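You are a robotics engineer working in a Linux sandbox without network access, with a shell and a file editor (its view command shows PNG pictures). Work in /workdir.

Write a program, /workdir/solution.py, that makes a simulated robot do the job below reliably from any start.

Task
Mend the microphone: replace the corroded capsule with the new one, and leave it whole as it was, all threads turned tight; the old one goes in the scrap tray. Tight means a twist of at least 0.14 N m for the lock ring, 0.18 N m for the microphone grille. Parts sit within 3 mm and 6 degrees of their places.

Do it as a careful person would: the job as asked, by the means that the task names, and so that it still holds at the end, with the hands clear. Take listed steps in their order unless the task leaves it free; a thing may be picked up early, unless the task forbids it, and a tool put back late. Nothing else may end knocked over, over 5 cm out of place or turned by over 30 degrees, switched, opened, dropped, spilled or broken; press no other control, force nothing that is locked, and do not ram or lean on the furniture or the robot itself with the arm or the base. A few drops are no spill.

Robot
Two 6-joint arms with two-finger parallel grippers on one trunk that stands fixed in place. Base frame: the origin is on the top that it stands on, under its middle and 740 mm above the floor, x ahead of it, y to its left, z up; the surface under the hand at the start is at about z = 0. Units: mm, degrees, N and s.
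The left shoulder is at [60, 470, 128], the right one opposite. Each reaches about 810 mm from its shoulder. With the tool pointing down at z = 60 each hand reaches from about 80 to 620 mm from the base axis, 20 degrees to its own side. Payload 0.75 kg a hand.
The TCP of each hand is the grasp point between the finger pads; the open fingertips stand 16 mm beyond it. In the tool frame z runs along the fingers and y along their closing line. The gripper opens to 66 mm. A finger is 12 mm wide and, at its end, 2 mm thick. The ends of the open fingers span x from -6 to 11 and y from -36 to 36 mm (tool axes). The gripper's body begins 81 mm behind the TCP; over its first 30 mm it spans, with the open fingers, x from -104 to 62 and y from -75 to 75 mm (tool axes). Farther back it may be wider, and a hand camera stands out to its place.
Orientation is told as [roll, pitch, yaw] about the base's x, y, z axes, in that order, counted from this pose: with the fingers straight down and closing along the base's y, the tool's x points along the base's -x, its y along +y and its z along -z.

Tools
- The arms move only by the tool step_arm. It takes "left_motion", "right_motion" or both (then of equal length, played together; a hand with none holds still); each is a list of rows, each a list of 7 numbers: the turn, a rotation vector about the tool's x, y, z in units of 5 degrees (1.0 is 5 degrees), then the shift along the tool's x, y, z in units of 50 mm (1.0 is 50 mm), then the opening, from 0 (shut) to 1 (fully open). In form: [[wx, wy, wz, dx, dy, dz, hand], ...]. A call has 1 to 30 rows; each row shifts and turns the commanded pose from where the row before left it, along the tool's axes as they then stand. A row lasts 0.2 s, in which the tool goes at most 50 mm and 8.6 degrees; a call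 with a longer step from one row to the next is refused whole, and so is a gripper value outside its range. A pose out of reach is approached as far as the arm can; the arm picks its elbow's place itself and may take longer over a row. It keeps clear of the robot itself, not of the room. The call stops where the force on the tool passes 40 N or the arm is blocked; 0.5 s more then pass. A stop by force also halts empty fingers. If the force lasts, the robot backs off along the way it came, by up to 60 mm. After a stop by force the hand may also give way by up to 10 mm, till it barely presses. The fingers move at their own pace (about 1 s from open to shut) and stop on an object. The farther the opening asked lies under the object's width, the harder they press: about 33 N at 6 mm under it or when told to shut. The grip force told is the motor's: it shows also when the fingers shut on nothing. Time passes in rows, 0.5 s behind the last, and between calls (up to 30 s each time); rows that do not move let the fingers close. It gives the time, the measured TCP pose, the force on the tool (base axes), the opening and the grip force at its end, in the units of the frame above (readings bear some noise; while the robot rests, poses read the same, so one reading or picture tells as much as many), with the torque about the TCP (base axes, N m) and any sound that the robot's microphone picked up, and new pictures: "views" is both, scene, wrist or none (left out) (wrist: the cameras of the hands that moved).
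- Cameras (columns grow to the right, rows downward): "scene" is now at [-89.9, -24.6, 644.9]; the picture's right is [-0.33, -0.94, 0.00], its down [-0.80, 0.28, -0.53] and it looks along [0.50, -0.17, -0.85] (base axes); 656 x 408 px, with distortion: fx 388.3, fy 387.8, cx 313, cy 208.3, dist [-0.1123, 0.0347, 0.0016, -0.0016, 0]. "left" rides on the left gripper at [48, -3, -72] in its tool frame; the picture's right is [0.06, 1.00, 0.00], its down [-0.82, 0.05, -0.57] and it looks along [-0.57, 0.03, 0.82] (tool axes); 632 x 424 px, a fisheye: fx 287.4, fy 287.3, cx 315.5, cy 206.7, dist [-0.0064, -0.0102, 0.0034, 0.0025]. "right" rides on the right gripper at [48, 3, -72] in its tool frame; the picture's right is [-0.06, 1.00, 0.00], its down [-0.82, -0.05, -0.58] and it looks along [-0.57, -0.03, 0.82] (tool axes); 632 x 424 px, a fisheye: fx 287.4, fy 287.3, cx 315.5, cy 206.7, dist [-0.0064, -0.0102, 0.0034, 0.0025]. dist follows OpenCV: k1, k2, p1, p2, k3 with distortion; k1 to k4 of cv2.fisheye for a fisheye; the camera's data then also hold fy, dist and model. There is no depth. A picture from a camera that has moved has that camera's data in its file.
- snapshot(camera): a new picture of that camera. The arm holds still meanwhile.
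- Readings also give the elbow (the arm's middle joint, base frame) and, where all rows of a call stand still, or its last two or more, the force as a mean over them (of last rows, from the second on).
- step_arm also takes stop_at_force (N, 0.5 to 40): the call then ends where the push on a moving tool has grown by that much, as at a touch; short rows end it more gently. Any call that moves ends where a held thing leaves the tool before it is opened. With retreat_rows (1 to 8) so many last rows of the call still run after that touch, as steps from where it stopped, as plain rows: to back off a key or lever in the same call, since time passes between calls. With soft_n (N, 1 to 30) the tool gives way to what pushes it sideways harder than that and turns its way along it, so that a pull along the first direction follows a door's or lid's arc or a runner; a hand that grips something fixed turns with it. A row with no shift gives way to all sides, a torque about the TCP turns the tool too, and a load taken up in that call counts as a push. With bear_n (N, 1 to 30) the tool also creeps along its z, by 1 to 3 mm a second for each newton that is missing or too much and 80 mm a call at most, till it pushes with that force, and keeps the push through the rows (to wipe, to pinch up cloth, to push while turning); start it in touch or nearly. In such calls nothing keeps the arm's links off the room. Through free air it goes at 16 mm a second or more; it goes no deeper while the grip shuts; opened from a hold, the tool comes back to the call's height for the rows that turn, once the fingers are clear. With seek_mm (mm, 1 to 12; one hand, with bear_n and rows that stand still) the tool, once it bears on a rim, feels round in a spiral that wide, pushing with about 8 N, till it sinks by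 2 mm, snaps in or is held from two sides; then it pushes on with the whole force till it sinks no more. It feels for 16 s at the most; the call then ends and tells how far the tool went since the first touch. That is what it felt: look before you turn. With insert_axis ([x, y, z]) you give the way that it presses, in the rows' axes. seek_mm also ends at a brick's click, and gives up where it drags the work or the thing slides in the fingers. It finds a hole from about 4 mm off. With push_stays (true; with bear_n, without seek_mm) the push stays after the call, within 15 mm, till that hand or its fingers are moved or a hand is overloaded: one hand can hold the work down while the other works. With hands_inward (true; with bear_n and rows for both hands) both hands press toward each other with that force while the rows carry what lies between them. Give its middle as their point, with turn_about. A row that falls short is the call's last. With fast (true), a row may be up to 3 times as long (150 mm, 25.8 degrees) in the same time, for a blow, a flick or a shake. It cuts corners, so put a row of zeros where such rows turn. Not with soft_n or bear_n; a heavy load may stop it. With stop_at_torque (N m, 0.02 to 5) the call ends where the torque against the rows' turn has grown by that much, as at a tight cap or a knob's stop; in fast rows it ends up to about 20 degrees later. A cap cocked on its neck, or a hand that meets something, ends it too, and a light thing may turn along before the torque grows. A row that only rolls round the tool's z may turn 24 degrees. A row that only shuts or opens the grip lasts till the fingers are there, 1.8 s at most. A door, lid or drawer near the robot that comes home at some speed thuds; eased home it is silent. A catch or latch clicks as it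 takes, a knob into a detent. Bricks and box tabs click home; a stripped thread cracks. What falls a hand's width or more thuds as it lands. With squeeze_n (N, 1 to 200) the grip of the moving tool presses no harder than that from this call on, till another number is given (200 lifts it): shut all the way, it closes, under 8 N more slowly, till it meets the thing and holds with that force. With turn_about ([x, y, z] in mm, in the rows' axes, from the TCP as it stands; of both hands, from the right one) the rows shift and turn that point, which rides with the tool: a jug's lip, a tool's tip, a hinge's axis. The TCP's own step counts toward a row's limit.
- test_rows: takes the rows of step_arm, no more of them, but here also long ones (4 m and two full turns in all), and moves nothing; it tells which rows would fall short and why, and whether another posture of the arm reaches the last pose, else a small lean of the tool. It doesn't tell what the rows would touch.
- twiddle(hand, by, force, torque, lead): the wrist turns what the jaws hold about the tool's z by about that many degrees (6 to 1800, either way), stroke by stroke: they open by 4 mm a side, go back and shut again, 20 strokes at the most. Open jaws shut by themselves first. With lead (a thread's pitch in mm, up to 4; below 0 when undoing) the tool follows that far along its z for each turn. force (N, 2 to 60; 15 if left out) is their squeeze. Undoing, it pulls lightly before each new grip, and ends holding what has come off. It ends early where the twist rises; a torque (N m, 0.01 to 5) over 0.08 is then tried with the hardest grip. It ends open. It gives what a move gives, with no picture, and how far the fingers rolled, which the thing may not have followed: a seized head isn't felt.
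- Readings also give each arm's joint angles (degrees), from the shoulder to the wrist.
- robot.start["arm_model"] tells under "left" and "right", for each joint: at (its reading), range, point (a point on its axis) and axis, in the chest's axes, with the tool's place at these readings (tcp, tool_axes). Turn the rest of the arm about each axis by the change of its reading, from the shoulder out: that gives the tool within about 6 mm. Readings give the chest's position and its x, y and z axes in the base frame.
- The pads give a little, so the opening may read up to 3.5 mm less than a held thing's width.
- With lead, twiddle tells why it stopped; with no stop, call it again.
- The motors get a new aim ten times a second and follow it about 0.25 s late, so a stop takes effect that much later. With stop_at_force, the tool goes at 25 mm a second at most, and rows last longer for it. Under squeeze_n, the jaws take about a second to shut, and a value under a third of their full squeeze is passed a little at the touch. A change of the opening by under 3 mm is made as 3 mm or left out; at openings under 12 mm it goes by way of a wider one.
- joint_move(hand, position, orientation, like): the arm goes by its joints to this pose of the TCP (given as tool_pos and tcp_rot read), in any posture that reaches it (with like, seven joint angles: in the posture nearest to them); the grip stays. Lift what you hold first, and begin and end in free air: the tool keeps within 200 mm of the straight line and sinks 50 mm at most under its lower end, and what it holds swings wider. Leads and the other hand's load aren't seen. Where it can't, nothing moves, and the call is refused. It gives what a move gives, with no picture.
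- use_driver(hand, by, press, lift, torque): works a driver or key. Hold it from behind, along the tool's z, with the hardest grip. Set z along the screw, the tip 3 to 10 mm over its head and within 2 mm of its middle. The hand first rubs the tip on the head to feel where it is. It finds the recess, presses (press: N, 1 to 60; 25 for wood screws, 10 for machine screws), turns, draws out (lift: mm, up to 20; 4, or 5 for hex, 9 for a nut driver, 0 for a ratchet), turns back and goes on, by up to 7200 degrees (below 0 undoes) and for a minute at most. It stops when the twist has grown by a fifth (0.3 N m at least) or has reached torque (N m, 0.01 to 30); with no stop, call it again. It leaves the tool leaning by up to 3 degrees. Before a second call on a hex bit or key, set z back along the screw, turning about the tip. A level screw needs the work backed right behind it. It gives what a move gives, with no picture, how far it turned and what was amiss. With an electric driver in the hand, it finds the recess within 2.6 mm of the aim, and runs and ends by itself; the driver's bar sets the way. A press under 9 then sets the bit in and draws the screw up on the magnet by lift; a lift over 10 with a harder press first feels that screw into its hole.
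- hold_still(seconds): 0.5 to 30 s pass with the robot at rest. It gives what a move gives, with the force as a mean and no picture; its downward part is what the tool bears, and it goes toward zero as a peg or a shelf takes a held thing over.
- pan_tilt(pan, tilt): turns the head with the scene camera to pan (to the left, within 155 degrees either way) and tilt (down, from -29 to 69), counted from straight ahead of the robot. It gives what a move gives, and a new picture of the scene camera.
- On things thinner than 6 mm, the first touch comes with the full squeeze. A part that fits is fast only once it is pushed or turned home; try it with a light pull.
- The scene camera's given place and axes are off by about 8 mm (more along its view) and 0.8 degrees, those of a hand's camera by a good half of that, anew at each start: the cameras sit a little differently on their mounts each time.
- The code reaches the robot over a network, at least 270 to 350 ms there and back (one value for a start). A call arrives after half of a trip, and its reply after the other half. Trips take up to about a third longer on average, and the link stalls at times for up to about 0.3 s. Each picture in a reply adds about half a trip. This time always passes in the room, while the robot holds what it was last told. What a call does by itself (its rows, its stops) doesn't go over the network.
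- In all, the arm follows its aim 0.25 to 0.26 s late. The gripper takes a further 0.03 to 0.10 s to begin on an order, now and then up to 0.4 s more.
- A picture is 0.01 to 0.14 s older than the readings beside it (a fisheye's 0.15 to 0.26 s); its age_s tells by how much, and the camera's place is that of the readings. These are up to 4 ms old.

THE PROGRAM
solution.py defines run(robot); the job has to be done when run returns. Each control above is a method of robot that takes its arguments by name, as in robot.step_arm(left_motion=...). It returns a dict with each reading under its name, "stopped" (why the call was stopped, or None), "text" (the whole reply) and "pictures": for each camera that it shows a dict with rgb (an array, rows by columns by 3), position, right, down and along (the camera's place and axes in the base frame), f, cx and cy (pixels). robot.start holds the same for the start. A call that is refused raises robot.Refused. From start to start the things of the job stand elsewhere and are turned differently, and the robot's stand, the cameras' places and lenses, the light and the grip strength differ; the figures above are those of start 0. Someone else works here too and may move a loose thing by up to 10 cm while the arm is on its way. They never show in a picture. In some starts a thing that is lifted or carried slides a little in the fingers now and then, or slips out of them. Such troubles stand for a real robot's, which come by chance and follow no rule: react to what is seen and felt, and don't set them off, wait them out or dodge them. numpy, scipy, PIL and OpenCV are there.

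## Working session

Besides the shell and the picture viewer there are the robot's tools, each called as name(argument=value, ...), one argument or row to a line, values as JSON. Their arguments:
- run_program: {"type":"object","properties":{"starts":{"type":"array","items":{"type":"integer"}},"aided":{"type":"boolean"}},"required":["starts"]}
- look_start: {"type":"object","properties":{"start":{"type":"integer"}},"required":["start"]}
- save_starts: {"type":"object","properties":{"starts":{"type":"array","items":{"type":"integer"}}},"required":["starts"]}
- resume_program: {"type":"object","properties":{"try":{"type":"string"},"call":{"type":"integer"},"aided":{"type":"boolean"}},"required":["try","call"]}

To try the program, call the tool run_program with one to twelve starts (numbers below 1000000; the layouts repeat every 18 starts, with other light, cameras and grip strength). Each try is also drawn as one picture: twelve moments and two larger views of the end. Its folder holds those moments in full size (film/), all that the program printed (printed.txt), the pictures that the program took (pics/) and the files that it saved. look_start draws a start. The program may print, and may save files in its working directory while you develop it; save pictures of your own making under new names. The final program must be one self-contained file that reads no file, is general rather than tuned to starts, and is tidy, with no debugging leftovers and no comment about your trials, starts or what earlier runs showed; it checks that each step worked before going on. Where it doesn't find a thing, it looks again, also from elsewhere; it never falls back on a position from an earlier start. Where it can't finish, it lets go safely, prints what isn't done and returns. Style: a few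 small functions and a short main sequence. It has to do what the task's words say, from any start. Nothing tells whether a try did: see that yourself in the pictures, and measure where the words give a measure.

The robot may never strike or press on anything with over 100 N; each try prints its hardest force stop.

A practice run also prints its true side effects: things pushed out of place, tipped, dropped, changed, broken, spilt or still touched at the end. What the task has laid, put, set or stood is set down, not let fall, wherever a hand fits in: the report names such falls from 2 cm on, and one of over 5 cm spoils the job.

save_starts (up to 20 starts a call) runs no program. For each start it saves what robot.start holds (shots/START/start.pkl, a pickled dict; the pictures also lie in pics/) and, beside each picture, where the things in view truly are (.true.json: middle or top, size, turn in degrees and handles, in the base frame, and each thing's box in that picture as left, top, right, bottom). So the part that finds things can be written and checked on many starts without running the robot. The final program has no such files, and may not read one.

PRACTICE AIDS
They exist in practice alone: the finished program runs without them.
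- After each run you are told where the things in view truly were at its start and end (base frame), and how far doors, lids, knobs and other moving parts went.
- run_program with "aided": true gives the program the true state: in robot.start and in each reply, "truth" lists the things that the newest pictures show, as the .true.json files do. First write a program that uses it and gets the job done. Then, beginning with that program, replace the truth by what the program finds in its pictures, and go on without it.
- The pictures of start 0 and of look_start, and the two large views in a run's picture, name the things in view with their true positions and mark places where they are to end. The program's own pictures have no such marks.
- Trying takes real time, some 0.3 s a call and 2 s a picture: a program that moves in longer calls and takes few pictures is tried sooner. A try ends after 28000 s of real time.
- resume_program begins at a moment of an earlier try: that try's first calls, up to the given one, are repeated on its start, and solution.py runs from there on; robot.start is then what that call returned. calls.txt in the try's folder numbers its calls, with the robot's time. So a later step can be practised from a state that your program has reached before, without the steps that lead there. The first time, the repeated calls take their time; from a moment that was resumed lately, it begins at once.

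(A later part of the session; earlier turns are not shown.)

run_program(
  starts=[0,2,4,6,8,10,11,13,14,15,16,17],
  aided=true,
)

```text
start 0: the program ran to its end; ended at 600 s after 331 calls; force stops 0; side effects: none; picture: runs/033_start0/film.png
truly, at the start (base frame, mm): desk microphone middle [275.0, -6.0, 60.0], turned -74.0 degrees; new capsule middle [91.0, 113.0, 18.0], turned -179.0 degrees; microphone grille middle [275.0, -6.0, 134.0], turned -74.0 degrees; scrap tray top [227.0, -196.0, 4.0], turned -104.0 degrees; scrap tray middle [227.0, -196.0, 15.0], turned -104.0 degrees; microphone leaflet middle [497.0, -13.0, 133.0], turned -95.0 degrees; microphone board middle [235.0, 220.0, 11.0], turned -90.0 degrees; blue plug middle [399.0, 296.0, 15.0], turned 49.0 degrees; blue plug middle [437.0, 296.0, 15.0], turned 42.0 degrees; teal t-shirt middle [472.0, -352.0, 44.0], its own corners (two of the hem, then the upper outer ends) [[378.0, -360.0, 4.0], [482.0, -334.0, 2.0], [391.0, -481.0, 12.0], [403.0, -293.0, 1.0]], the middle of its top edge [582.0, -384.0, 4.0], 12% lying open; red plug middle [471.0, 296.0, 15.0], turned 42.0 degrees; red plug middle [509.0, 296.0, 15.0], turned 76.0 degrees; orange plug middle [543.0, 296.0, 15.0], turned 54.0 degrees; blue patch lead middle [418.0, 393.0, 11.0]; short lead board middle [490.0, 360.0, 5.0], turned -90.0 degrees; orange plug middle [581.0, 296.0, 15.0], turned 153.0 degrees
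truly, at the end (base frame, mm): desk microphone middle [270.0, -8.0, 60.0], turned -78.0 degrees; new capsule middle [270.0, -8.0, 127.0], turned -148.0 degrees; foam sock middle [270.0, -8.0, 141.0], turned -72.0 degrees; lock ring middle [270.0, -8.0, 119.0], turned -94.0 degrees; microphone grille middle [105.0, 10.0, 26.0], turned 45.0 degrees; corroded capsule middle [227.0, -192.0, 22.0], turned -80.0 degrees; scrap tray top [227.0, -196.0, 4.0], turned -104.0 degrees; microphone board middle [235.0, 220.0, 11.0], turned -90.0 degrees; scrap tray middle [227.0, -196.0, 15.0], turned -104.0 degrees; blue plug middle [399.0, 296.0, 15.0], turned 49.0 degrees; blue patch lead middle [418.0, 393.0, 11.0]; teal t-shirt middle [472.0, -352.0, 44.0], its own corners (two of the hem, then the upper outer ends) [[378.0, -360.0, 4.0], [482.0, -334.0, 2.0], [391.0, -481.0, 12.0], [403.0, -293.0, 1.0]], the middle of its top edge [582.0, -384.0, 4.0], 12% lying open; blue plug middle [437.0, 296.0, 15.0], turned 42.0 degrees; red plug middle [471.0, 296.0, 15.0], turned 42.0 degrees; red patch lead middle [490.0, 392.0, 11.0]; short lead board middle [490.0, 360.0, 5.0], turned -90.0 degrees
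Not done: no hand can get at the grille

start 2: the program ran to its end; ended at 1076 s after 524 calls; force stops 0; side effects: none; picture: runs/033_start2/film.png
truly, at the start (base frame, mm): desk microphone middle [176.0, 15.0, 60.0], turned -108.0 degrees; new capsule middle [225.0, 170.0, 29.0], turned -90.0 degrees; microphone grille middle [176.0, 15.0, 134.0], turned -108.0 degrees; scrap tray top [229.0, -184.0, 4.0], turned -71.0 degrees; scrap tray middle [229.0, -184.0, 15.0], turned -71.0 degrees; microphone board middle [285.0, 220.0, 11.0], turned -90.0 degrees; microphone leaflet middle [571.0, -28.0, 133.0], turned -95.0 degrees; blue plug middle [449.0, 296.0, 15.0], turned 49.0 degrees; blue plug middle [487.0, 296.0, 15.0], turned 42.0 degrees; red plug middle [521.0, 296.0, 15.0], turned 42.0 degrees; teal t-shirt middle [522.0, -352.0, 44.0], its own corners (two of the hem, then the upper outer ends) [[428.0, -360.0, 4.0], [532.0, -334.0, 2.0], [441.0, -481.0, 12.0], [453.0, -293.0, 1.0]], the middle of its top edge [632.0, -384.0, 4.0], 12% lying open; red plug middle [559.0, 296.0, 15.0], turned 76.0 degrees; blue patch lead middle [468.0, 393.0, 11.0]
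truly, at the end (base frame, mm): desk microphone middle [179.0, 17.0, 60.0], turned -104.0 degrees; new capsule middle [221.0, 223.0, 27.0], turned 132.0 degrees; foam sock middle [297.0, 213.0, 24.0], turned -73.0 degrees; lock ring middle [230.0, 261.0, 16.0], turned -73.0 degrees; microphone grille middle [119.0, 151.0, 34.0], turned -11.0 degrees; corroded capsule middle [229.0, -183.0, 22.0], turned -124.0 degrees; scrap tray top [229.0, -184.0, 4.0], turned -71.0 degrees; microphone board middle [284.0, 223.0, 11.0], turned -91.0 degrees; scrap tray middle [229.0, -184.0, 15.0], turned -71.0 degrees; blue plug middle [449.0, 296.0, 15.0], turned 49.0 degrees; blue patch lead middle [468.0, 393.0, 11.0]; blue plug middle [487.0, 296.0, 15.0], turned 42.0 degrees; teal t-shirt middle [522.0, -352.0, 44.0], its own corners (two of the hem, then the upper outer ends) [[428.0, -360.0, 4.0], [532.0, -334.0, 2.0], [441.0, -481.0, 12.0], [453.0, -293.0, 1.0]], the middle of its top edge [632.0, -384.0, 4.0], 12% lying open; red plug middle [521.0, 296.0, 15.0], turned 42.0 degrees; red patch lead middle [540.0, 392.0, 11.0]; short lead board middle [540.0, 360.0, 5.0], turned -90.0 degrees
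Not done: the new capsule can't be brought to its place: the new capsule isn't where it was

start 4: the program ran to its end; ended at 777 s after 425 calls; force stops 0; side effects: none; picture: runs/033_start4/film.png
truly, at the start (base frame, mm): desk microphone middle [218.0, -63.0, 60.0], turned -99.0 degrees; new capsule middle [123.0, 104.0, 12.0], turned -102.0 degrees; microphone grille middle [218.0, -63.0, 134.0], turned -99.0 degrees; scrap tray top [223.0, -235.0, 4.0], turned -98.0 degrees; scrap tray middle [223.0, -235.0, 15.0], turned -98.0 degrees; blue patch lead middle [468.0, 343.0, 11.0]; red patch lead middle [540.0, 342.0, 11.0]; short lead board middle [540.0, 310.0, 5.0], turned -90.0 degrees; blue plug middle [449.0, 246.0, 15.0], turned 49.0 degrees; microphone leaflet middle [556.0, -69.0, 133.0], turned -80.0 degrees; blue plug middle [487.0, 246.0, 15.0], turned 42.0 degrees; orange patch lead middle [612.0, 343.0, 11.0]; red plug middle [521.0, 246.0, 15.0], turned 42.0 degrees; red plug middle [559.0, 246.0, 15.0], turned 76.0 degrees; teal t-shirt middle [522.0, -402.0, 44.0], its own corners (two of the hem, then the upper outer ends) [[428.0, -410.0, 4.0], [532.0, -384.0, 2.0], [441.0, -531.0, 12.0], [453.0, -343.0, 1.0]], the middle of its top edge [632.0, -434.0, 4.0], 12% lying open; orange plug middle [593.0, 246.0, 15.0], turned 54.0 degrees
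truly, at the end (base frame, mm): desk microphone middle [219.0, -64.0, 60.0], turned -100.0 degrees; microphone grille middle [219.0, -64.0, 134.0], turned -41.0 degrees; corroded capsule middle [230.0, -232.0, 22.0], turned -118.0 degrees; scrap tray top [223.0, -235.0, 4.0], turned -98.0 degrees; scrap tray middle [223.0, -235.0, 15.0], turned -98.0 degrees; microphone board middle [285.0, 170.0, 11.0], turned -90.0 degrees; blue plug middle [449.0, 246.0, 15.0], turned 49.0 degrees; blue patch lead middle [468.0, 343.0, 11.0]; blue plug middle [487.0, 246.0, 15.0], turned 42.0 degrees; teal t-shirt middle [522.0, -402.0, 44.0], its own corners (two of the hem, then the upper outer ends) [[428.0, -410.0, 4.0], [532.0, -384.0, 2.0], [441.0, -531.0, 12.0], [453.0, -343.0, 1.0]], the middle of its top edge [632.0, -434.0, 4.0], 12% lying open; red plug middle [521.0, 246.0, 15.0], turned 42.0 degrees; red patch lead middle [540.0, 342.0, 11.0]; short lead board middle [540.0, 310.0, 5.0], turned -90.0 degrees; red plug middle [559.0, 246.0, 15.0], turned 76.0 degrees; orange plug middle [593.0, 246.0, 15.0], turned 54.0 degrees; microphone leaflet middle [556.0, -69.0, 133.0], turned -80.0 degrees
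Done: the new capsule is in, both threads are tight and the old capsule is in the scrap tray.

start 6: the program ran to its end; ended at 768 s after 432 calls; force stops 0; side effects: none; picture: runs/033_start6/film.png
truly, at the start (base frame, mm): desk microphone middle [300.0, -15.0, 60.0], turned -76.0 degrees; new capsule middle [109.0, 209.0, 12.0], turned 49.0 degrees; microphone grille middle [300.0, -15.0, 134.0], turned -76.0 degrees; scrap tray top [190.0, -184.0, 4.0], turned -91.0 degrees; microphone board middle [262.0, 203.0, 11.0], turned -97.0 degrees; scrap tray middle [190.0, -184.0, 15.0], turned -91.0 degrees; blue plug middle [449.0, 296.0, 15.0], turned 49.0 degrees; microphone leaflet middle [582.0, -2.0, 133.0], turned -85.0 degrees; blue plug middle [487.0, 296.0, 15.0], turned 42.0 degrees; red plug middle [521.0, 296.0, 15.0], turned 42.0 degrees; teal t-shirt middle [522.0, -352.0, 44.0], its own corners (two of the hem, then the upper outer ends) [[428.0, -360.0, 4.0], [532.0, -334.0, 2.0], [441.0, -481.0, 12.0], [453.0, -293.0, 1.0]], the middle of its top edge [632.0, -384.0, 4.0], 12% lying open; red plug middle [559.0, 296.0, 15.0], turned 76.0 degrees; blue patch lead middle [468.0, 393.0, 11.0]; orange plug middle [593.0, 296.0, 15.0], turned 54.0 degrees; short lead board middle [540.0, 360.0, 5.0], turned -90.0 degrees; red patch lead middle [540.0, 392.0, 11.0]
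truly, at the end (base frame, mm): desk microphone middle [306.0, -24.0, 60.0], turned -86.0 degrees; microphone grille middle [306.0, -24.0, 134.0], turned -78.0 degrees; corroded capsule middle [193.0, -180.0, 22.0], turned -76.0 degrees; scrap tray top [190.0, -184.0, 4.0], turned -91.0 degrees; microphone board middle [262.0, 203.0, 11.0], turned -97.0 degrees; scrap tray middle [190.0, -184.0, 15.0], turned -91.0 degrees; blue plug middle [449.0, 296.0, 15.0], turned 49.0 degrees; blue patch lead middle [468.0, 393.0, 11.0]; blue plug middle [487.0, 296.0, 15.0], turned 42.0 degrees; teal t-shirt middle [522.0, -352.0, 44.0], its own corners (two of the hem, then the upper outer ends) [[428.0, -360.0, 4.0], [532.0, -334.0, 2.0], [441.0, -481.0, 12.0], [453.0, -293.0, 1.0]], the middle of its top edge [632.0, -384.0, 4.0], 12% lying open; red plug middle [521.0, 296.0, 15.0], turned 42.0 degrees; red patch lead middle [540.0, 392.0, 11.0]; short lead board middle [540.0, 360.0, 5.0], turned -90.0 degrees; red plug middle [559.0, 296.0, 15.0], turned 76.0 degrees; orange plug middle [593.0, 296.0, 15.0], turned 54.0 degrees
Done: the new capsule is in, both threads are tight and the old capsule is in the scrap tray.

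start 8: the program ran to its end; ended at 807 s after 468 calls; force stops 0; side effects: none; picture: runs/033_start8/film.png
truly, at the start (base frame, mm): desk microphone middle [288.0, -8.0, 60.0], turned -115.0 degrees; new capsule middle [132.0, 38.0, 18.0], turned -101.0 degrees; microphone grille middle [288.0, -8.0, 134.0], turned -115.0 degrees; scrap tray top [270.0, -186.0, 4.0], turned -76.0 degrees; scrap tray middle [270.0, -186.0, 15.0], turned -76.0 degrees; microphone board middle [277.0, 235.0, 11.0], turned -83.0 degrees; microphone leaflet middle [532.0, -31.0, 133.0], turned -96.0 degrees; teal t-shirt middle [522.0, -352.0, 44.0], its own corners (two of the hem, then the upper outer ends) [[428.0, -360.0, 4.0], [532.0, -334.0, 2.0], [441.0, -481.0, 12.0], [453.0, -293.0, 1.0]], the middle of its top edge [632.0, -384.0, 4.0], 12% lying open; blue plug middle [449.0, 296.0, 15.0], turned 49.0 degrees; blue plug middle [487.0, 296.0, 15.0], turned 42.0 degrees; red plug middle [521.0, 296.0, 15.0], turned 42.0 degrees; red plug middle [559.0, 296.0, 15.0], turned 76.0 degrees
truly, at the end (base frame, mm): desk microphone middle [294.0, -23.0, 60.0], turned -148.0 degrees; microphone grille middle [294.0, -23.0, 134.0], turned -72.0 degrees; corroded capsule middle [265.0, -185.0, 22.0], turned -114.0 degrees; scrap tray top [270.0, -186.0, 4.0], turned -76.0 degrees; microphone board middle [277.0, 235.0, 11.0], turned -83.0 degrees; scrap tray middle [270.0, -186.0, 15.0], turned -76.0 degrees; blue plug middle [449.0, 296.0, 15.0], turned 49.0 degrees; blue patch lead middle [468.0, 393.0, 11.0]; blue plug middle [487.0, 296.0, 15.0], turned 42.0 degrees; teal t-shirt middle [522.0, -352.0, 44.0], its own corners (two of the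 hem, then the upper outer ends) [[428.0, -360.0, 4.0], [532.0, -334.0, 2.0], [441.0, -481.0, 12.0], [453.0, -293.0, 1.0]], the middle of its top edge [632.0, -384.0, 4.0], 12% lying open; red plug middle [521.0, 296.0, 15.0], turned 42.0 degrees; red patch lead middle [540.0, 392.0, 11.0]; short lead board middle [540.0, 360.0, 5.0], turned -90.0 degrees; red plug middle [559.0, 296.0, 15.0], turned 76.0 degrees; orange plug middle [593.0, 296.0, 15.0], turned 54.0 degrees
Done: the new capsule is in, both threads are tight and the old capsule is in the scrap tray.

start 10: the program ran to its end; ended at 728 s after 415 calls; force stops 0; side effects: none; picture: runs/033_start10/film.png
truly, at the start (base frame, mm): desk microphone middle [311.0, 53.0, 60.0], turned -55.0 degrees; new capsule middle [113.0, 211.0, 18.0], turned -158.0 degrees; microphone grille middle [311.0, 53.0, 134.0], turned -55.0 degrees; scrap tray top [161.0, -126.0, 4.0], turned -86.0 degrees; microphone board middle [235.0, 270.0, 11.0], turned -90.0 degrees; scrap tray middle [161.0, -126.0, 15.0], turned -86.0 degrees; microphone leaflet middle [534.0, 18.0, 133.0], turned -86.0 degrees; blue plug middle [399.0, 346.0, 15.0], turned 49.0 degrees; blue plug middle [437.0, 346.0, 15.0], turned 42.0 degrees; red plug middle [471.0, 346.0, 15.0], turned 42.0 degrees; red plug middle [509.0, 346.0, 15.0], turned 76.0 degrees; teal t-shirt middle [472.0, -303.0, 44.0], its own corners (two of the hem, then the upper outer ends) [[378.0, -310.0, 4.0], [482.0, -284.0, 2.0], [391.0, -431.0, 12.0], [403.0, -243.0, 1.0]], the middle of its top edge [582.0, -334.0, 4.0], 12% lying open; orange plug middle [543.0, 346.0, 15.0], turned 54.0 degrees; blue patch lead middle [418.0,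 443.0, 11.0]; short lead board middle [490.0, 410.0, 5.0], turned -90.0 degrees; orange plug middle [581.0, 346.0, 15.0], turned 153.0 degrees
truly, at the end (base frame, mm): desk microphone middle [309.0, 53.0, 60.0], turned -57.0 degrees; microphone grille middle [309.0, 53.0, 134.0], turned -49.0 degrees; corroded capsule middle [160.0, -126.0, 22.0], turned -72.0 degrees; scrap tray top [161.0, -126.0, 4.0], turned -86.0 degrees; microphone board middle [235.0, 270.0, 11.0], turned -90.0 degrees; blue plug middle [399.0, 346.0, 15.0], turned 49.0 degrees; scrap tray middle [161.0, -126.0, 15.0], turned -86.0 degrees; blue plug middle [437.0, 346.0, 15.0], turned 42.0 degrees; teal t-shirt middle [472.0, -303.0, 44.0], its own corners (two of the hem, then the upper outer ends) [[378.0, -310.0, 4.0], [482.0, -284.0, 2.0], [391.0, -431.0, 12.0], [403.0, -243.0, 1.0]], the middle of its top edge [582.0, -334.0, 4.0], 12% lying open; blue patch lead middle [418.0, 443.0, 11.0]; red plug middle [471.0, 346.0, 15.0], turned 42.0 degrees; red plug middle [509.0, 346.0, 15.0], turned 76.0 degrees; short lead board middle [490.0, 410.0, 5.0], turned -90.0 degrees; red patch lead middle [490.0, 442.0, 11.0]; orange plug middle [543.0, 346.0, 15.0], turned 54.0 degrees; orange plug middle [581.0, 346.0, 15.0], turned 153.0 degrees
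Done: the new capsule is in, both threads are tight and the old capsule is in the scrap tray.

start 11: the program ran to its end; ended at 745 s after 410 calls; force stops 0; side effects: none; picture: runs/033_start11/film.png
truly, at the start (base frame, mm): desk microphone middle [209.0, 9.0, 60.0], turned -80.0 degrees; new capsule middle [195.0, 172.0, 29.0], turned -92.0 degrees; microphone grille middle [209.0, 9.0, 134.0], turned -80.0 degrees; scrap tray top [242.0, -187.0, 4.0], turned -87.0 degrees; scrap tray middle [242.0, -187.0, 15.0], turned -87.0 degrees; microphone board middle [257.0, 220.0, 11.0], turned -92.0 degrees; microphone leaflet middle [540.0, 3.0, 133.0], turned -91.0 degrees; blue plug middle [449.0, 296.0, 15.0], turned 49.0 degrees; blue plug middle [487.0, 296.0, 15.0], turned 42.0 degrees; red plug middle [521.0, 296.0, 15.0], turned 42.0 degrees; teal t-shirt middle [522.0, -352.0, 44.0], its own corners (two of the hem, then the upper outer ends) [[428.0, -360.0, 4.0], [532.0, -334.0, 2.0], [441.0, -481.0, 12.0], [453.0, -293.0, 1.0]], the middle of its top edge [632.0, -384.0, 4.0], 12% lying open; red plug middle [559.0, 296.0, 15.0], turned 76.0 degrees; blue patch lead middle [468.0, 393.0, 11.0]; orange plug middle [593.0, 296.0, 15.0], turned 54.0 degrees; short lead board middle [540.0, 360.0, 5.0], turned -90.0 degrees; red patch lead middle [540.0, 392.0, 11.0]
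truly, at the end (base frame, mm): desk microphone middle [207.0, 10.0, 60.0], turned -83.0 degrees; microphone grille middle [207.0, 10.0, 134.0], turned -88.0 degrees; corroded capsule middle [246.0, -182.0, 22.0], turned -99.0 degrees; scrap tray top [242.0, -187.0, 4.0], turned -87.0 degrees; microphone board middle [256.0, 223.0, 11.0], turned -93.0 degrees; scrap tray middle [242.0, -187.0, 15.0], turned -87.0 degrees; blue plug middle [449.0, 296.0, 15.0], turned 49.0 degrees; blue patch lead middle [468.0, 393.0, 11.0]; blue plug middle [487.0, 296.0, 15.0], turned 42.0 degrees; teal t-shirt middle [522.0, -352.0, 44.0], its own corners (two of the hem, then the upper outer ends) [[428.0, -360.0, 4.0], [532.0, -334.0, 2.0], [441.0, -481.0, 12.0], [453.0, -293.0, 1.0]], the middle of its top edge [632.0, -384.0, 4.0], 12% lying open; red plug middle [521.0, 296.0, 15.0], turned 42.0 degrees; red patch lead middle [540.0, 392.0, 11.0]; short lead board middle [540.0, 360.0, 5.0], turned -90.0 degrees; red plug middle [559.0, 296.0, 15.0], turned 76.0 degrees; orange plug middle [593.0, 296.0, 15.0], turned 54.0 degrees
Done: the new capsule is in, both threads are tight and the old capsule is in the scrap tray.

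start 13: the program ran to its end; ended at 778 s after 416 calls; force stops 0; side effects: none; picture: runs/033_start13/film.png
truly, at the start (base frame, mm): desk microphone middle [183.0, -13.0, 60.0], turned -50.0 degrees; new capsule middle [77.0, 159.0, 18.0], turned -49.0 degrees; microphone grille middle [183.0, -13.0, 134.0], turned -50.0 degrees; scrap tray top [182.0, -187.0, 4.0], turned -89.0 degrees; microphone board middle [232.0, 211.0, 11.0], turned -94.0 degrees; scrap tray middle [182.0, -187.0, 15.0], turned -89.0 degrees; blue plug middle [399.0, 296.0, 15.0], turned 49.0 degrees; blue plug middle [437.0, 296.0, 15.0], turned 42.0 degrees; microphone leaflet middle [546.0, -25.0, 133.0], turned -90.0 degrees; red plug middle [471.0, 296.0, 15.0], turned 42.0 degrees; teal t-shirt middle [472.0, -352.0, 44.0], its own corners (two of the hem, then the upper outer ends) [[378.0, -360.0, 4.0], [482.0, -334.0, 2.0], [391.0, -481.0, 12.0], [403.0, -293.0, 1.0]], the middle of its top edge [582.0, -384.0, 4.0], 12% lying open; red plug middle [509.0, 296.0, 15.0], turned 76.0 degrees; orange plug middle [543.0, 296.0, 15.0], turned 54.0 degrees; blue patch lead middle [418.0, 393.0, 11.0]; short lead board middle [490.0, 360.0, 5.0], turned -90.0 degrees; orange plug middle [581.0, 296.0, 15.0], turned 153.0 degrees
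truly, at the end (base frame, mm): desk microphone middle [187.0, -16.0, 60.0], turned -56.0 degrees; microphone grille middle [187.0, -16.0, 134.0], turned -21.0 degrees; corroded capsule middle [184.0, -181.0, 22.0], turned -60.0 degrees; scrap tray top [182.0, -187.0, 4.0], turned -89.0 degrees; microphone board middle [232.0, 211.0, 11.0], turned -94.0 degrees; scrap tray middle [182.0, -187.0, 15.0], turned -89.0 degrees; blue plug middle [399.0, 296.0, 15.0], turned 49.0 degrees; blue patch lead middle [418.0, 393.0, 11.0]; blue plug middle [437.0, 296.0, 15.0], turned 42.0 degrees; teal t-shirt middle [472.0, -352.0, 44.0], its own corners (two of the hem, then the upper outer ends) [[378.0, -360.0, 4.0], [482.0, -334.0, 2.0], [391.0, -481.0, 12.0], [403.0, -293.0, 1.0]], the middle of its top edge [582.0, -384.0, 4.0], 12% lying open; red plug middle [471.0, 296.0, 15.0], turned 42.0 degrees; red patch lead middle [490.0, 392.0, 11.0]; short lead board middle [490.0, 360.0, 5.0], turned -90.0 degrees; red plug middle [509.0, 296.0, 15.0], turned 76.0 degrees; orange plug middle [543.0, 296.0, 15.0], turned 54.0 degrees; orange patch lead middle [562.0, 393.0, 11.0]
Done: the new capsule is in, both threads are tight and the old capsule is in the scrap tray.

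start 14: the program ran to its end; ended at 798 s after 481 calls; force stops 0; side effects: none; picture: runs/033_start14/film.png
truly, at the start (base frame, mm): desk microphone middle [188.0, -26.0, 60.0], turned -63.0 degrees; new capsule middle [225.0, 170.0, 29.0], turned -90.0 degrees; microphone grille middle [188.0, -26.0, 134.0], turned -63.0 degrees; scrap tray top [212.0, -186.0, 4.0], turned -94.0 degrees; scrap tray middle [212.0, -186.0, 15.0], turned -94.0 degrees; microphone board middle [285.0, 220.0, 11.0], turned -90.0 degrees; microphone leaflet middle [559.0, -6.0, 133.0], turned -85.0 degrees; teal t-shirt middle [522.0, -352.0, 44.0], its own corners (two of the hem, then the upper outer ends) [[428.0, -360.0, 4.0], [532.0, -334.0, 2.0], [441.0, -481.0, 12.0], [453.0, -293.0, 1.0]], the middle of its top edge [632.0, -384.0, 4.0], 12% lying open; blue plug middle [449.0, 296.0, 15.0], turned 49.0 degrees; blue plug middle [487.0, 296.0, 15.0], turned 42.0 degrees; red plug middle [521.0, 296.0, 15.0], turned 42.0 degrees; red plug middle [559.0, 296.0, 15.0], turned 76.0 degrees
truly, at the end (base frame, mm): desk microphone middle [188.0, -25.0, 60.0], turned -64.0 degrees; microphone grille middle [188.0, -25.0, 134.0], turned 22.0 degrees; corroded capsule middle [218.0, -183.0, 22.0], turned -73.0 degrees; scrap tray top [212.0, -186.0, 4.0], turned -94.0 degrees; microphone board middle [284.0, 222.0, 11.0], turned -91.0 degrees; scrap tray middle [212.0, -186.0, 15.0], turned -94.0 degrees; blue plug middle [449.0, 296.0, 15.0], turned 49.0 degrees; blue patch lead middle [468.0, 393.0, 11.0]; blue plug middle [487.0, 296.0, 15.0], turned 42.0 degrees; teal t-shirt middle [522.0, -352.0, 44.0], its own corners (two of the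 hem, then the upper outer ends) [[428.0, -360.0, 4.0], [532.0, -334.0, 2.0], [441.0, -481.0, 12.0], [453.0, -293.0, 1.0]], the middle of its top edge [632.0, -384.0, 4.0], 12% lying open; red plug middle [521.0, 296.0, 15.0], turned 42.0 degrees; red patch lead middle [540.0, 392.0, 11.0]; short lead board middle [540.0, 360.0, 5.0], turned -90.0 degrees; red plug middle [559.0, 296.0, 15.0], turned 76.0 degrees; orange plug middle [593.0, 296.0, 15.0], turned 54.0 degrees
Done: the new capsule is in, both threads are tight and the old capsule is in the scrap tray.

start 15: the program ran to its end; ended at 774 s after 454 calls; force stops 0; side effects: none; picture: runs/033_start15/film.png
truly, at the start (base frame, mm): desk microphone middle [197.0, -15.0, 60.0], turned -115.0 degrees; new capsule middle [159.0, 154.0, 18.0], turned 122.0 degrees; microphone grille middle [197.0, -15.0, 134.0], turned -115.0 degrees; scrap tray top [278.0, -184.0, 4.0], turned -95.0 degrees; scrap tray middle [278.0, -184.0, 15.0], turned -95.0 degrees; microphone board middle [285.0, 220.0, 11.0], turned -90.0 degrees; microphone leaflet middle [553.0, -11.0, 133.0], turned -88.0 degrees; teal t-shirt middle [522.0, -352.0, 44.0], its own corners (two of the hem, then the upper outer ends) [[428.0, -360.0, 4.0], [532.0, -334.0, 2.0], [441.0, -481.0, 12.0], [453.0, -293.0, 1.0]], the middle of its top edge [632.0, -384.0, 4.0], 12% lying open; blue plug middle [449.0, 296.0, 15.0], turned 49.0 degrees; blue plug middle [487.0, 296.0, 15.0], turned 42.0 degrees; red plug middle [521.0, 296.0, 15.0], turned 42.0 degrees
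truly, at the end (base frame, mm): desk microphone middle [204.0, -21.0, 60.0], turned -125.0 degrees; microphone grille middle [204.0, -21.0, 134.0], turned -132.0 degrees; corroded capsule middle [284.0, -180.0, 22.0], turned -134.0 degrees; scrap tray top [278.0, -184.0, 4.0], turned -95.0 degrees; microphone board middle [285.0, 220.0, 11.0], turned -90.0 degrees; scrap tray middle [278.0, -184.0, 15.0], turned -95.0 degrees; blue plug middle [449.0, 296.0, 15.0], turned 49.0 degrees; blue patch lead middle [468.0, 393.0, 11.0]; blue plug middle [487.0, 296.0, 15.0], turned 42.0 degrees; teal t-shirt middle [522.0, -352.0, 44.0], its own corners (two of the hem, then the upper outer ends) [[428.0, -360.0, 4.0], [532.0, -334.0, 2.0], [441.0, -481.0, 12.0], [453.0, -293.0, 1.0]], the middle of its top edge [632.0, -384.0, 4.0], 12% lying open; red plug middle [521.0, 296.0, 15.0], turned 42.0 degrees; red patch lead middle [540.0, 392.0, 11.0]; short lead board middle [540.0, 360.0, 5.0], turned -90.0 degrees; red plug middle [559.0, 296.0, 15.0], turned 76.0 degrees; orange plug middle [593.0, 296.0, 15.0], turned 54.0 degrees
Done: the new capsule is in, both threads are tight and the old capsule is in the scrap tray.

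start 16: the program ran to its end; ended at 891 s after 500 calls; force stops 0; side effects: none; picture: runs/033_start16/film.png
truly, at the start (base frame, mm): desk microphone middle [247.0, 35.0, 60.0], turned -56.0 degrees; new capsule middle [102.0, 155.0, 18.0], turned 80.0 degrees; microphone grille middle [247.0, 35.0, 134.0], turned -56.0 degrees; scrap tray top [228.0, -154.0, 4.0], turned -88.0 degrees; microphone leaflet middle [473.0, 37.0, 133.0], turned -86.0 degrees; scrap tray middle [228.0, -154.0, 15.0], turned -88.0 degrees; microphone board middle [235.0, 270.0, 11.0], turned -90.0 degrees; blue plug middle [399.0, 346.0, 15.0], turned 49.0 degrees; blue plug middle [437.0, 346.0, 15.0], turned 42.0 degrees; red plug middle [471.0, 346.0, 15.0], turned 42.0 degrees; red plug middle [509.0, 346.0, 15.0], turned 76.0 degrees; teal t-shirt middle [472.0, -302.0, 44.0], its own corners (two of the hem, then the upper outer ends) [[378.0, -310.0, 4.0], [482.0, -284.0, 2.0], [391.0, -431.0, 12.0], [403.0, -243.0, 1.0]], the middle of its top edge [582.0, -334.0, 4.0], 12% lying open; orange plug middle [543.0, 346.0, 15.0], turned 54.0 degrees; blue patch lead middle [418.0, 443.0, 11.0]; short lead board middle [490.0, 410.0, 5.0], turned -90.0 degrees; orange plug middle [581.0, 346.0, 15.0], turned 153.0 degrees
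truly, at the end (base frame, mm): desk microphone middle [239.0, 36.0, 60.0], turned -65.0 degrees; microphone grille middle [239.0, 36.0, 134.0], turned -17.0 degrees; corroded capsule middle [225.0, -151.0, 22.0], turned -65.0 degrees; scrap tray top [228.0, -154.0, 4.0], turned -88.0 degrees; microphone board middle [235.0, 270.0, 11.0], turned -90.0 degrees; blue plug middle [399.0, 346.0, 15.0], turned 49.0 degrees; scrap tray middle [228.0, -154.0, 15.0], turned -88.0 degrees; blue plug middle [437.0, 346.0, 15.0], turned 42.0 degrees; teal t-shirt middle [472.0, -302.0, 44.0], its own corners (two of the hem, then the upper outer ends) [[378.0, -310.0, 4.0], [482.0, -284.0, 2.0], [391.0, -431.0, 12.0], [403.0, -243.0, 1.0]], the middle of its top edge [582.0, -334.0, 4.0], 12% lying open; blue patch lead middle [418.0, 443.0, 11.0]; red plug middle [471.0, 346.0, 15.0], turned 42.0 degrees; red plug middle [509.0, 346.0, 15.0], turned 76.0 degrees; short lead board middle [490.0, 410.0, 5.0], turned -90.0 degrees; red patch lead middle [490.0, 442.0, 11.0]; orange plug middle [543.0, 346.0, 15.0], turned 54.0 degrees; microphone leaflet middle [473.0, 37.0, 133.0], turned -86.0 degrees
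Done: the new capsule is in, both threads are tight and the old capsule is in the scrap tray.

start 17: the program ran to its end; ended at 751 s after 428 calls; force stops 0; side effects: none; picture: runs/033_start17/film.png
truly, at the start (base frame, mm): desk microphone middle [198.0, -3.0, 60.0], turned -107.0 degrees; new capsule middle [176.0, 147.0, 27.0], turned 169.0 degrees; microphone grille middle [198.0, -3.0, 134.0], turned -107.0 degrees; scrap tray top [223.0, -185.0, 4.0], turned -90.0 degrees; scrap tray middle [223.0, -185.0, 15.0], turned -90.0 degrees; microphone leaflet middle [533.0, -8.0, 133.0], turned -91.0 degrees; microphone board middle [280.0, 224.0, 11.0], turned -88.0 degrees; teal t-shirt middle [522.0, -352.0, 44.0], its own corners (two of the hem, then the upper outer ends) [[428.0, -360.0, 4.0], [532.0, -334.0, 2.0], [441.0, -481.0, 12.0], [453.0, -293.0, 1.0]], the middle of its top edge [632.0, -384.0, 4.0], 12% lying open; blue plug middle [449.0, 296.0, 15.0], turned 49.0 degrees; blue plug middle [487.0, 296.0, 15.0], turned 42.0 degrees; red plug middle [521.0, 296.0, 15.0], turned 42.0 degrees
truly, at the end (base frame, mm): desk microphone middle [203.0, -7.0, 60.0], turned -114.0 degrees; microphone grille middle [203.0, -7.0, 134.0], turned -149.0 degrees; corroded capsule middle [229.0, -184.0, 22.0], turned -119.0 degrees; scrap tray top [223.0, -185.0, 4.0], turned -90.0 degrees; microphone board middle [280.0, 224.0, 11.0], turned -88.0 degrees; scrap tray middle [223.0, -185.0, 15.0], turned -90.0 degrees; blue plug middle [449.0, 296.0, 15.0], turned 49.0 degrees; blue patch lead middle [468.0, 393.0, 11.0]; blue plug middle [487.0, 296.0, 15.0], turned 42.0 degrees; teal t-shirt middle [522.0, -352.0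, 44.0], its own corners (two of the hem, then the upper outer ends) [[428.0, -360.0, 4.0], [532.0, -334.0, 2.0], [441.0, -481.0, 12.0], [453.0, -293.0, 1.0]], the middle of its top edge [632.0, -384.0, 4.0], 12% lying open; red plug middle [521.0, 296.0, 15.0], turned 42.0 degrees; red patch lead middle [540.0, 392.0, 11.0]; short lead board middle [540.0, 360.0, 5.0], turned -90.0 degrees; red plug middle [559.0, 296.0, 15.0], turned 76.0 degrees; orange plug middle [593.0, 296.0, 15.0], turned 54.0 degrees
Done: the new capsule is in, both threads are tight and the old capsule is in the scrap tray.
```

```bash
cd /workdir; ls; wc -l src/* dev/*.py; cat solution.py; ls runs | tail -30
```

```text
dev
pics
runs
shots
solution.py
src
start0
   113 src/a_geometry.py
   207 src/b_arms.py
   110 src/c_calibration.py
   213 src/d_vision.py
   197 src/e_bench.py
   387 src/f_job.py
    36 dev/ba.py
    51 dev/ba2.py
    56 dev/base.py
     7 dev/calls.py
   420 dev/core.py
    15 dev/drift.py
    49 dev/ex.py
    34 dev/fake.py
    37 dev/foamx.py
    58 dev/geo.py
    61 dev/harness.py
    16 dev/hooks.py
    22 dev/joints.py
    24 dev/kin.py
     2 dev/lib.py
    24 dev/live.py
    23 dev/m1.py
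    28 dev/m2.py
    27 dev/off.py
    10 dev/sb.py
    19 dev/sheet.py
     8 dev/t1.py
    17 dev/t10.py
    21 dev/t11.py
    15 dev/t12.py
    37 dev/t13.py
    10 dev/t2.py
     8 dev/t3.py
    12 dev/t4.py
    34 dev/t5.py
    17 dev/t6.py
     9 dev/t7.py
    20 dev/t8.py
    32 dev/t9.py
    21 dev/u1.py
    10 dev/u2.py
     6 dev/u3.py
    15 dev/u4.py
    56 dev/x15.py
  2594 total
import sys; sys.path.insert(0,'/workdir/dev')
from live import run
026_start0
026_start1
026_start11
026_start12
026_start14
026_start2
026_start3
026_start5
026_start6
026_start7
026_start8
026_start9
027_start11
028_start11
029_start11
030_start11
031_start11
032_start11
033_start0
033_start10
033_start11
033_start13
033_start14
033_start15
033_start16
033_start17
033_start2
033_start4
033_start6
033_start8
```

```bash
cd /workdir; cat src/a_geometry.py src/b_arms.py
```

```text
from contextlib import suppress
from dataclasses import dataclass
from itertools import product
from typing import NamedTuple

import cv2
import numpy as np
from scipy.optimize import least_squares
from scipy.spatial import cKDTree
from scipy.spatial.transform import Rotation

UP = np.array([0.0, 0.0, 1.0])
JOINTS = [0, 1, 3, 4, 5, 6]
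FINGERTIPS = np.array([[8.7, -32.6, 15.8], [8.7, 33.4, 15.8]])
SAFE, HOVER = 205.0, 66.0
LIGHT, MEDIUM = 6, 10
PLAY = np.array([0.08, 0.55, 0.42, 0.12, 0.2, 0.1])


# ---------------------------------------------------------------- geometry

def turn(vector):
    return Rotation.from_rotvec(vector, degrees=True).as_matrix()


def turn_of(matrix):
    return Rotation.from_matrix(matrix).as_rotvec(degrees=True)


def unit(v):
    return v / np.linalg.norm(v, axis=-1, keepdims=True)


def wrapped(angle):
    return (angle + 180) % 360 - 180


def apart(a, b):
    """Distance as seen from above."""
    return np.linalg.norm((a - b)[..., :2], axis=-1)


def level(p, z):
    return np.array([p[0], p[1], z], float)


def pointing(yaw, lean=0.0, sway=0.0):
    """Tool axes: fingers down, camera facing yaw, then leant ahead and swayed sideways."""
    return turn(UP * yaw) @ np.diag([-1.0, 1.0, -1.0]) @ turn([0, -lean, 0]) @ turn([sway, 0, 0])


def blur(image, sigma):
    return cv2.GaussianBlur(image, (0, 0), sigma)


class View:
    """A picture with its lens and the camera's place."""

    def __init__(self, picture):
        self.lens = picture
        self.rgb = np.asarray(picture["rgb"])
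        self.place = np.array(picture["position"], float)
        self.axes = Rotation.from_matrix(np.array([picture[k] for k in ("right", "down", "along")]).T).as_matrix()
        self.focal = np.array([picture["f"], picture.get("fy", picture["f"])])
        self.centre = np.array([picture["cx"], picture["cy"]])
        self.dist = np.array(picture.get("dist", np.zeros(5)), float)
        self.fisheye = picture.get("model") == "fisheye"

    def pixels(self, points):
        """Where points of the base frame show; far outside the picture if they don't."""
        x, y, z = np.moveaxis((points - self.place) @ self.axes, -1, 0)
        k, r = self.dist, np.hypot(x, y) + 1e-9
        t = np.arctan2(r, z)
        if self.fisheye:
            s = t * np.polyval([*k[3::-1], 1], t * t) / r
            uv = np.stack([x * s, y * s], -1)
        else:
            x, y = x / np.maximum(z, 1), y / np.maximum(z, 1)
            q = x * x + y * y
            s = np.polyval([k[4], k[1], k[0], 1], q)
            uv = np.stack([x * s + 2 * k[2] * x * y + k[3] * (q + 2 * x * x),
                           y * s + 2 * k[3] * x * y + k[2] * (q + 2 * y * y)], -1)
        return np.where((t < 1.08)[..., None], uv * self.focal + self.centre, -1e3)

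    def rays(self, pixels):
        d = (np.atleast_2d(pixels) - self.centre) / self.focal
        if self.fisheye:
            r = t = np.linalg.norm(d, axis=1) + 1e-9
            for _ in range(6):
                t = r / np.polyval([*self.dist[3::-1], 1], t * t)
            local = np.c_[d * (np.sin(t) / r)[:, None], np.cos(t)]
        else:
            d = cv2.undistortPoints(d[:, None], np.eye(3), self.dist)[:, 0]
            local = unit(np.c_[d, np.ones(len(d))])
        return local @ self.axes.T

    def on_level(self, pixels, z):
        rays = self.rays(pixels)
        return self.place + rays * ((z - self.place[2]) / rays[:, 2])[:, None]

    def in_hand(self, points):
        return self.tool[0] + points @ self.tool[1].T

    def sample(self, image, points):
        uv = self.pixels(points).astype(np.float32)
        return cv2.remap(image, uv[..., 0], uv[..., 1], cv2.INTER_LINEAR)


def level_grid(x0, x1, y0, y1, z, step=1.0):
    x, y = np.meshgrid(np.arange(x0, x1, step), np.arange(y0, y1, step), indexing="ij")
    return np.dstack([x, y, np.full(x.shape, float(z))])


# ---------------------------------------------------------------- arms

class Setback(Exception):
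    """A step went wrong; it may be tried again after a new look."""


class Arm:
    """One arm. Poses are true ones: the readings corrected by what calibrate() finds."""

    def __init__(self, link, side):
        self.link, self.side, self.sign = link, side, 1 if side == "left" else -1
        start = link.reading
        model = start["arm_model"][side]
        chest = np.array(start["chest position"])
        self.at = np.array(model["at"])[JOINTS]
        self.limits = np.array(model["range"])[JOINTS]
        self.points = np.array(model["point"])[JOINTS] + chest
        self.hinges = unit(np.array(model["axis"])[JOINTS])
        self.home = np.array(model["tcp"]) + chest, Rotation.from_matrix(np.array(model["tool_axes"]).T).as_matrix()
        self.offsets = np.zeros(6)
        view, (p, axes) = View(start["pictures"][side]), self.read_pose()
        self.mount = axes.T @ (view.place - p), axes.T @ view.axes
        self.aim = p, axes
        self.sag = self.lag = np.zeros(6)
        self.opening = 1.0

    def read(self, name):
        return np.array(self.link.reading[f"{self.side}_{name}"])

    def read_pose(self):
        return self.read("tool_pos"), Rotation.from_euler("xyz", self.read("tcp_rot"), degrees=True).as_matrix() @ pointing(0)

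    def forward(self, q, with_slopes=False):
        axes, shift, points, hinges = np.eye(3), np.zeros(3), [], []
        for point, hinge, step in zip(self.points, self.hinges, turn(self.hinges * (q - self.at)[:, None])):
            points.append(axes @ point + shift)
            hinges.append(axes @ hinge)
            shift, axes = shift + axes @ (point - step @ point), axes @ step
        p, axes = axes @ self.home[0] + shift, axes @ self.home[1]
        if with_slopes:
            return p, axes, np.c_[np.radians(np.cross(hinges, p - np.array(points))), hinges].T
        return p, axes

    def inverse(self, p, axes, q):
        """Joint angles near q for a pose, or None if it is out of reach."""
        for _ in range(60):
            at, facing, slopes = self.forward(q, True)
            miss = np.r_[p - at, turn_of(axes @ facing.T)]
            if abs(miss).max() < 0.01:
                return q
            step = np.linalg.solve(slopes.T @ slopes + 1e-4 * np.eye(6), slopes.T @ miss)
            q = q + step * min(1, 15 / abs(step).max())
        return None

    def joints(self):
        rough = self.read("joint angles")[JOINTS]
        fine = self.inverse(*self.read_pose(), rough)
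        return rough if fine is None else fine

    def pose(self):
        return self.forward(self.joints() + self.offsets)

    def place_camera(self, view):
        p, axes = self.forward(view.joints + self.offsets)
        view.place, view.axes = p + axes @ self.mount[0], axes @ self.mount[1]
        view.tool = p, axes
        return view

    def view(self, reply):
        view = View(reply["pictures"][self.side])
        view.arm, view.joints = self, self.joints()
        return self.place_camera(view)

    def look(self):
        return self.view(self.play([[0.0] * 6 + [self.opening]], views="wrist"))

    def play(self, rows, **options):
        for first in range(0, len(rows), 30):
            reply = self.link.call("step_arm", **{self.side + "_motion": rows[first:first + 30]}, **options)
            if reply["stopped"]:
                self.aim = self.read_pose()
                break
        self.opening = rows[-1][6]
        return reply

    def solve(self, p, axes, bend=22):
        """Joint angles for a pose, within the joints' ranges and with the elbow up and bent, or None."""
        bearing = self.bearing(p)
        twist = wrapped(np.degrees(np.arctan2(-axes[0, 1], axes[1, 1])) - bearing)
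        q = self.inverse(p, axes, np.array([-self.sign * bearing, 10, 65, 0, 105, self.sign * twist]))
        if q is not None:
            q = wrapped(q - self.offsets)
            if (q > self.limits[:, 0] + [6, 6, bend, 6, 120, 3]).all() and (q < self.limits[:, 1] - 3).all():
                return q
        return None

    def bearing(self, p):
        """The direction from the shoulder to a point, as a yaw."""
        return np.degrees(np.arctan2(*(p - self.points[0])[1::-1]))

    def twist(self):
        """How far the hand is turned from the middle of its roll, anticlockwise from above."""
        return self.sign * self.joints()[5]

    def down(self, p, twist=None):
        return pointing(self.bearing(p) + (self.twist() if twist is None else twist) + self.sign * self.offsets[5])

    def rows_to(self, goal, pace=40.0):
        """Rows that take the commanded pose along a straight line to the pose of some joint angles."""
        (start, facing), end = self.aim, self.forward(goal)[0]
        now = self.joints()
        count = int(max(np.linalg.norm(end - start) / pace, 1))
        while True:
            lead = turn_of(facing @ self.forward(now)[1].T)
            way = [turn(lead * (1 - t)) @ self.forward(now + t * (goal - now))[1] for t in np.linspace(0, 1, count + 1)]
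            turns = np.array([turn_of(a.T @ b) for a, b in zip(way, way[1:])])
            excess = max(np.linalg.norm(turns, axis=1).max() / 8, np.linalg.norm(end - start) / count / pace)
            if excess <= 1:
                break
            count = int(count * excess) + 1
        self.aim = end, way[-1]
        return [[*(step / 5).tolist(), *(axes.T @ (end - start) / count / 50).tolist(), self.opening] for step, axes in zip(turns, way)]

    def move(self, p, axes, pace=40.0, goal=None):
        """One straight move that allows for the joints' friction and sag; gives how far it fell short."""
        now = self.joints()
        if goal is None:
            goal = self.inverse(p, axes, now + self.offsets)
            if goal is None:
                raise Setback("a place is out of reach")
            goal = goal - self.offsets
        if self.play(self.rows_to(goal + self.sag + PLAY * np.clip((goal - now) / 0.15, -1, 1), pace))["stopped"]:
            raise Setback("a move was stopped: " + self.link.reading["stopped"])
        self.lag = goal - self.joints()
        return self.pose()[0] - p

    def learn_sag(self):
        self.sag = np.clip(self.sag + 0.7 * self.lag, -3, 3)

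    def settle(self, p, axes, within=0.7, tries=6):
        """Close in on a pose, in free air."""
        for _ in range(tries):
            at, facing = self.pose()
            if apart(at, p) < within and abs(at[2] - p[2]) < within + 1.5 and np.linalg.norm(turn_of(facing @ axes.T)) < within + 0.2:
                return
            self.move(p, axes, 25.0)
            self.learn_sag()

    def descend(self, p, axes, step=12.0):
        """Go straight down in short steps; False as soon as something holds the hand up."""
        top = self.pose()[0][2]
        for z in np.linspace(top, p[2], int(abs(top - p[2]) / step) + 2)[1:]:
            short = self.move(level(p, z), axes, 8.0)[2]
            if short > 8 or short > 2.5 and self.read("wrist_force")[2] > 9:
                return False
            self.learn_sag()
        return True

    def rise(self, z, step=200.0):
        p, axes = self.pose()
        if p[2] < z - 3:
            for height in np.linspace(p[2], z, int((z - p[2]) / step) + 2)[1:]:
                self.move(level(p, height), axes, min(step, 25.0))
                self.learn_sag()

    def travel(self, p, axes):
        """Go to a pose by way of a height that clears everything."""
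        over = level(p, max(p[2], SAFE))
        goal = self.solve(over, axes)
        if goal is None:
            raise Setback("a place is out of reach")
        if apart(self.pose()[0], p) > 25 or abs(goal - self.joints()).max() > 30:
            self.rise(SAFE)
            self.move(over, axes, goal=goal)
            self.learn_sag()
        if np.linalg.norm(self.pose()[0] - p) > 6:
            self.move(p, axes, 25.0)
            self.learn_sag()

    def roll(self, angle, rise=0.0, step=22.0, **options):
        """Turn the hand anticlockwise, as seen from above, about its own axis."""
        count = int(abs(angle) / step) + 1
        p, axes = self.aim
        self.aim = p - axes[:, 2] * rise, axes @ turn([0, 0, -angle])
        return self.play([[0.0, 0.0, -angle / count / 5, 0.0, 0.0, -rise / count / 50, self.opening]] * count, **options)

    def grip(self, width, **options):
        self.play([[0.0] * 6 + [float(np.clip(width / 66, 0, 1))]], **options)
        return self.width()

    def width(self):
        return float(self.read("width"))


class Link:
    """The robot, with its newest readings kept."""

    def __init__(self, robot):
        self.robot, self.reading = robot, robot.start

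    def call(self, name, **arguments):
        reply = getattr(self.robot, name)(**arguments)
        if "left_tool_pos" in reply:
            self.reading = reply
        return reply
```

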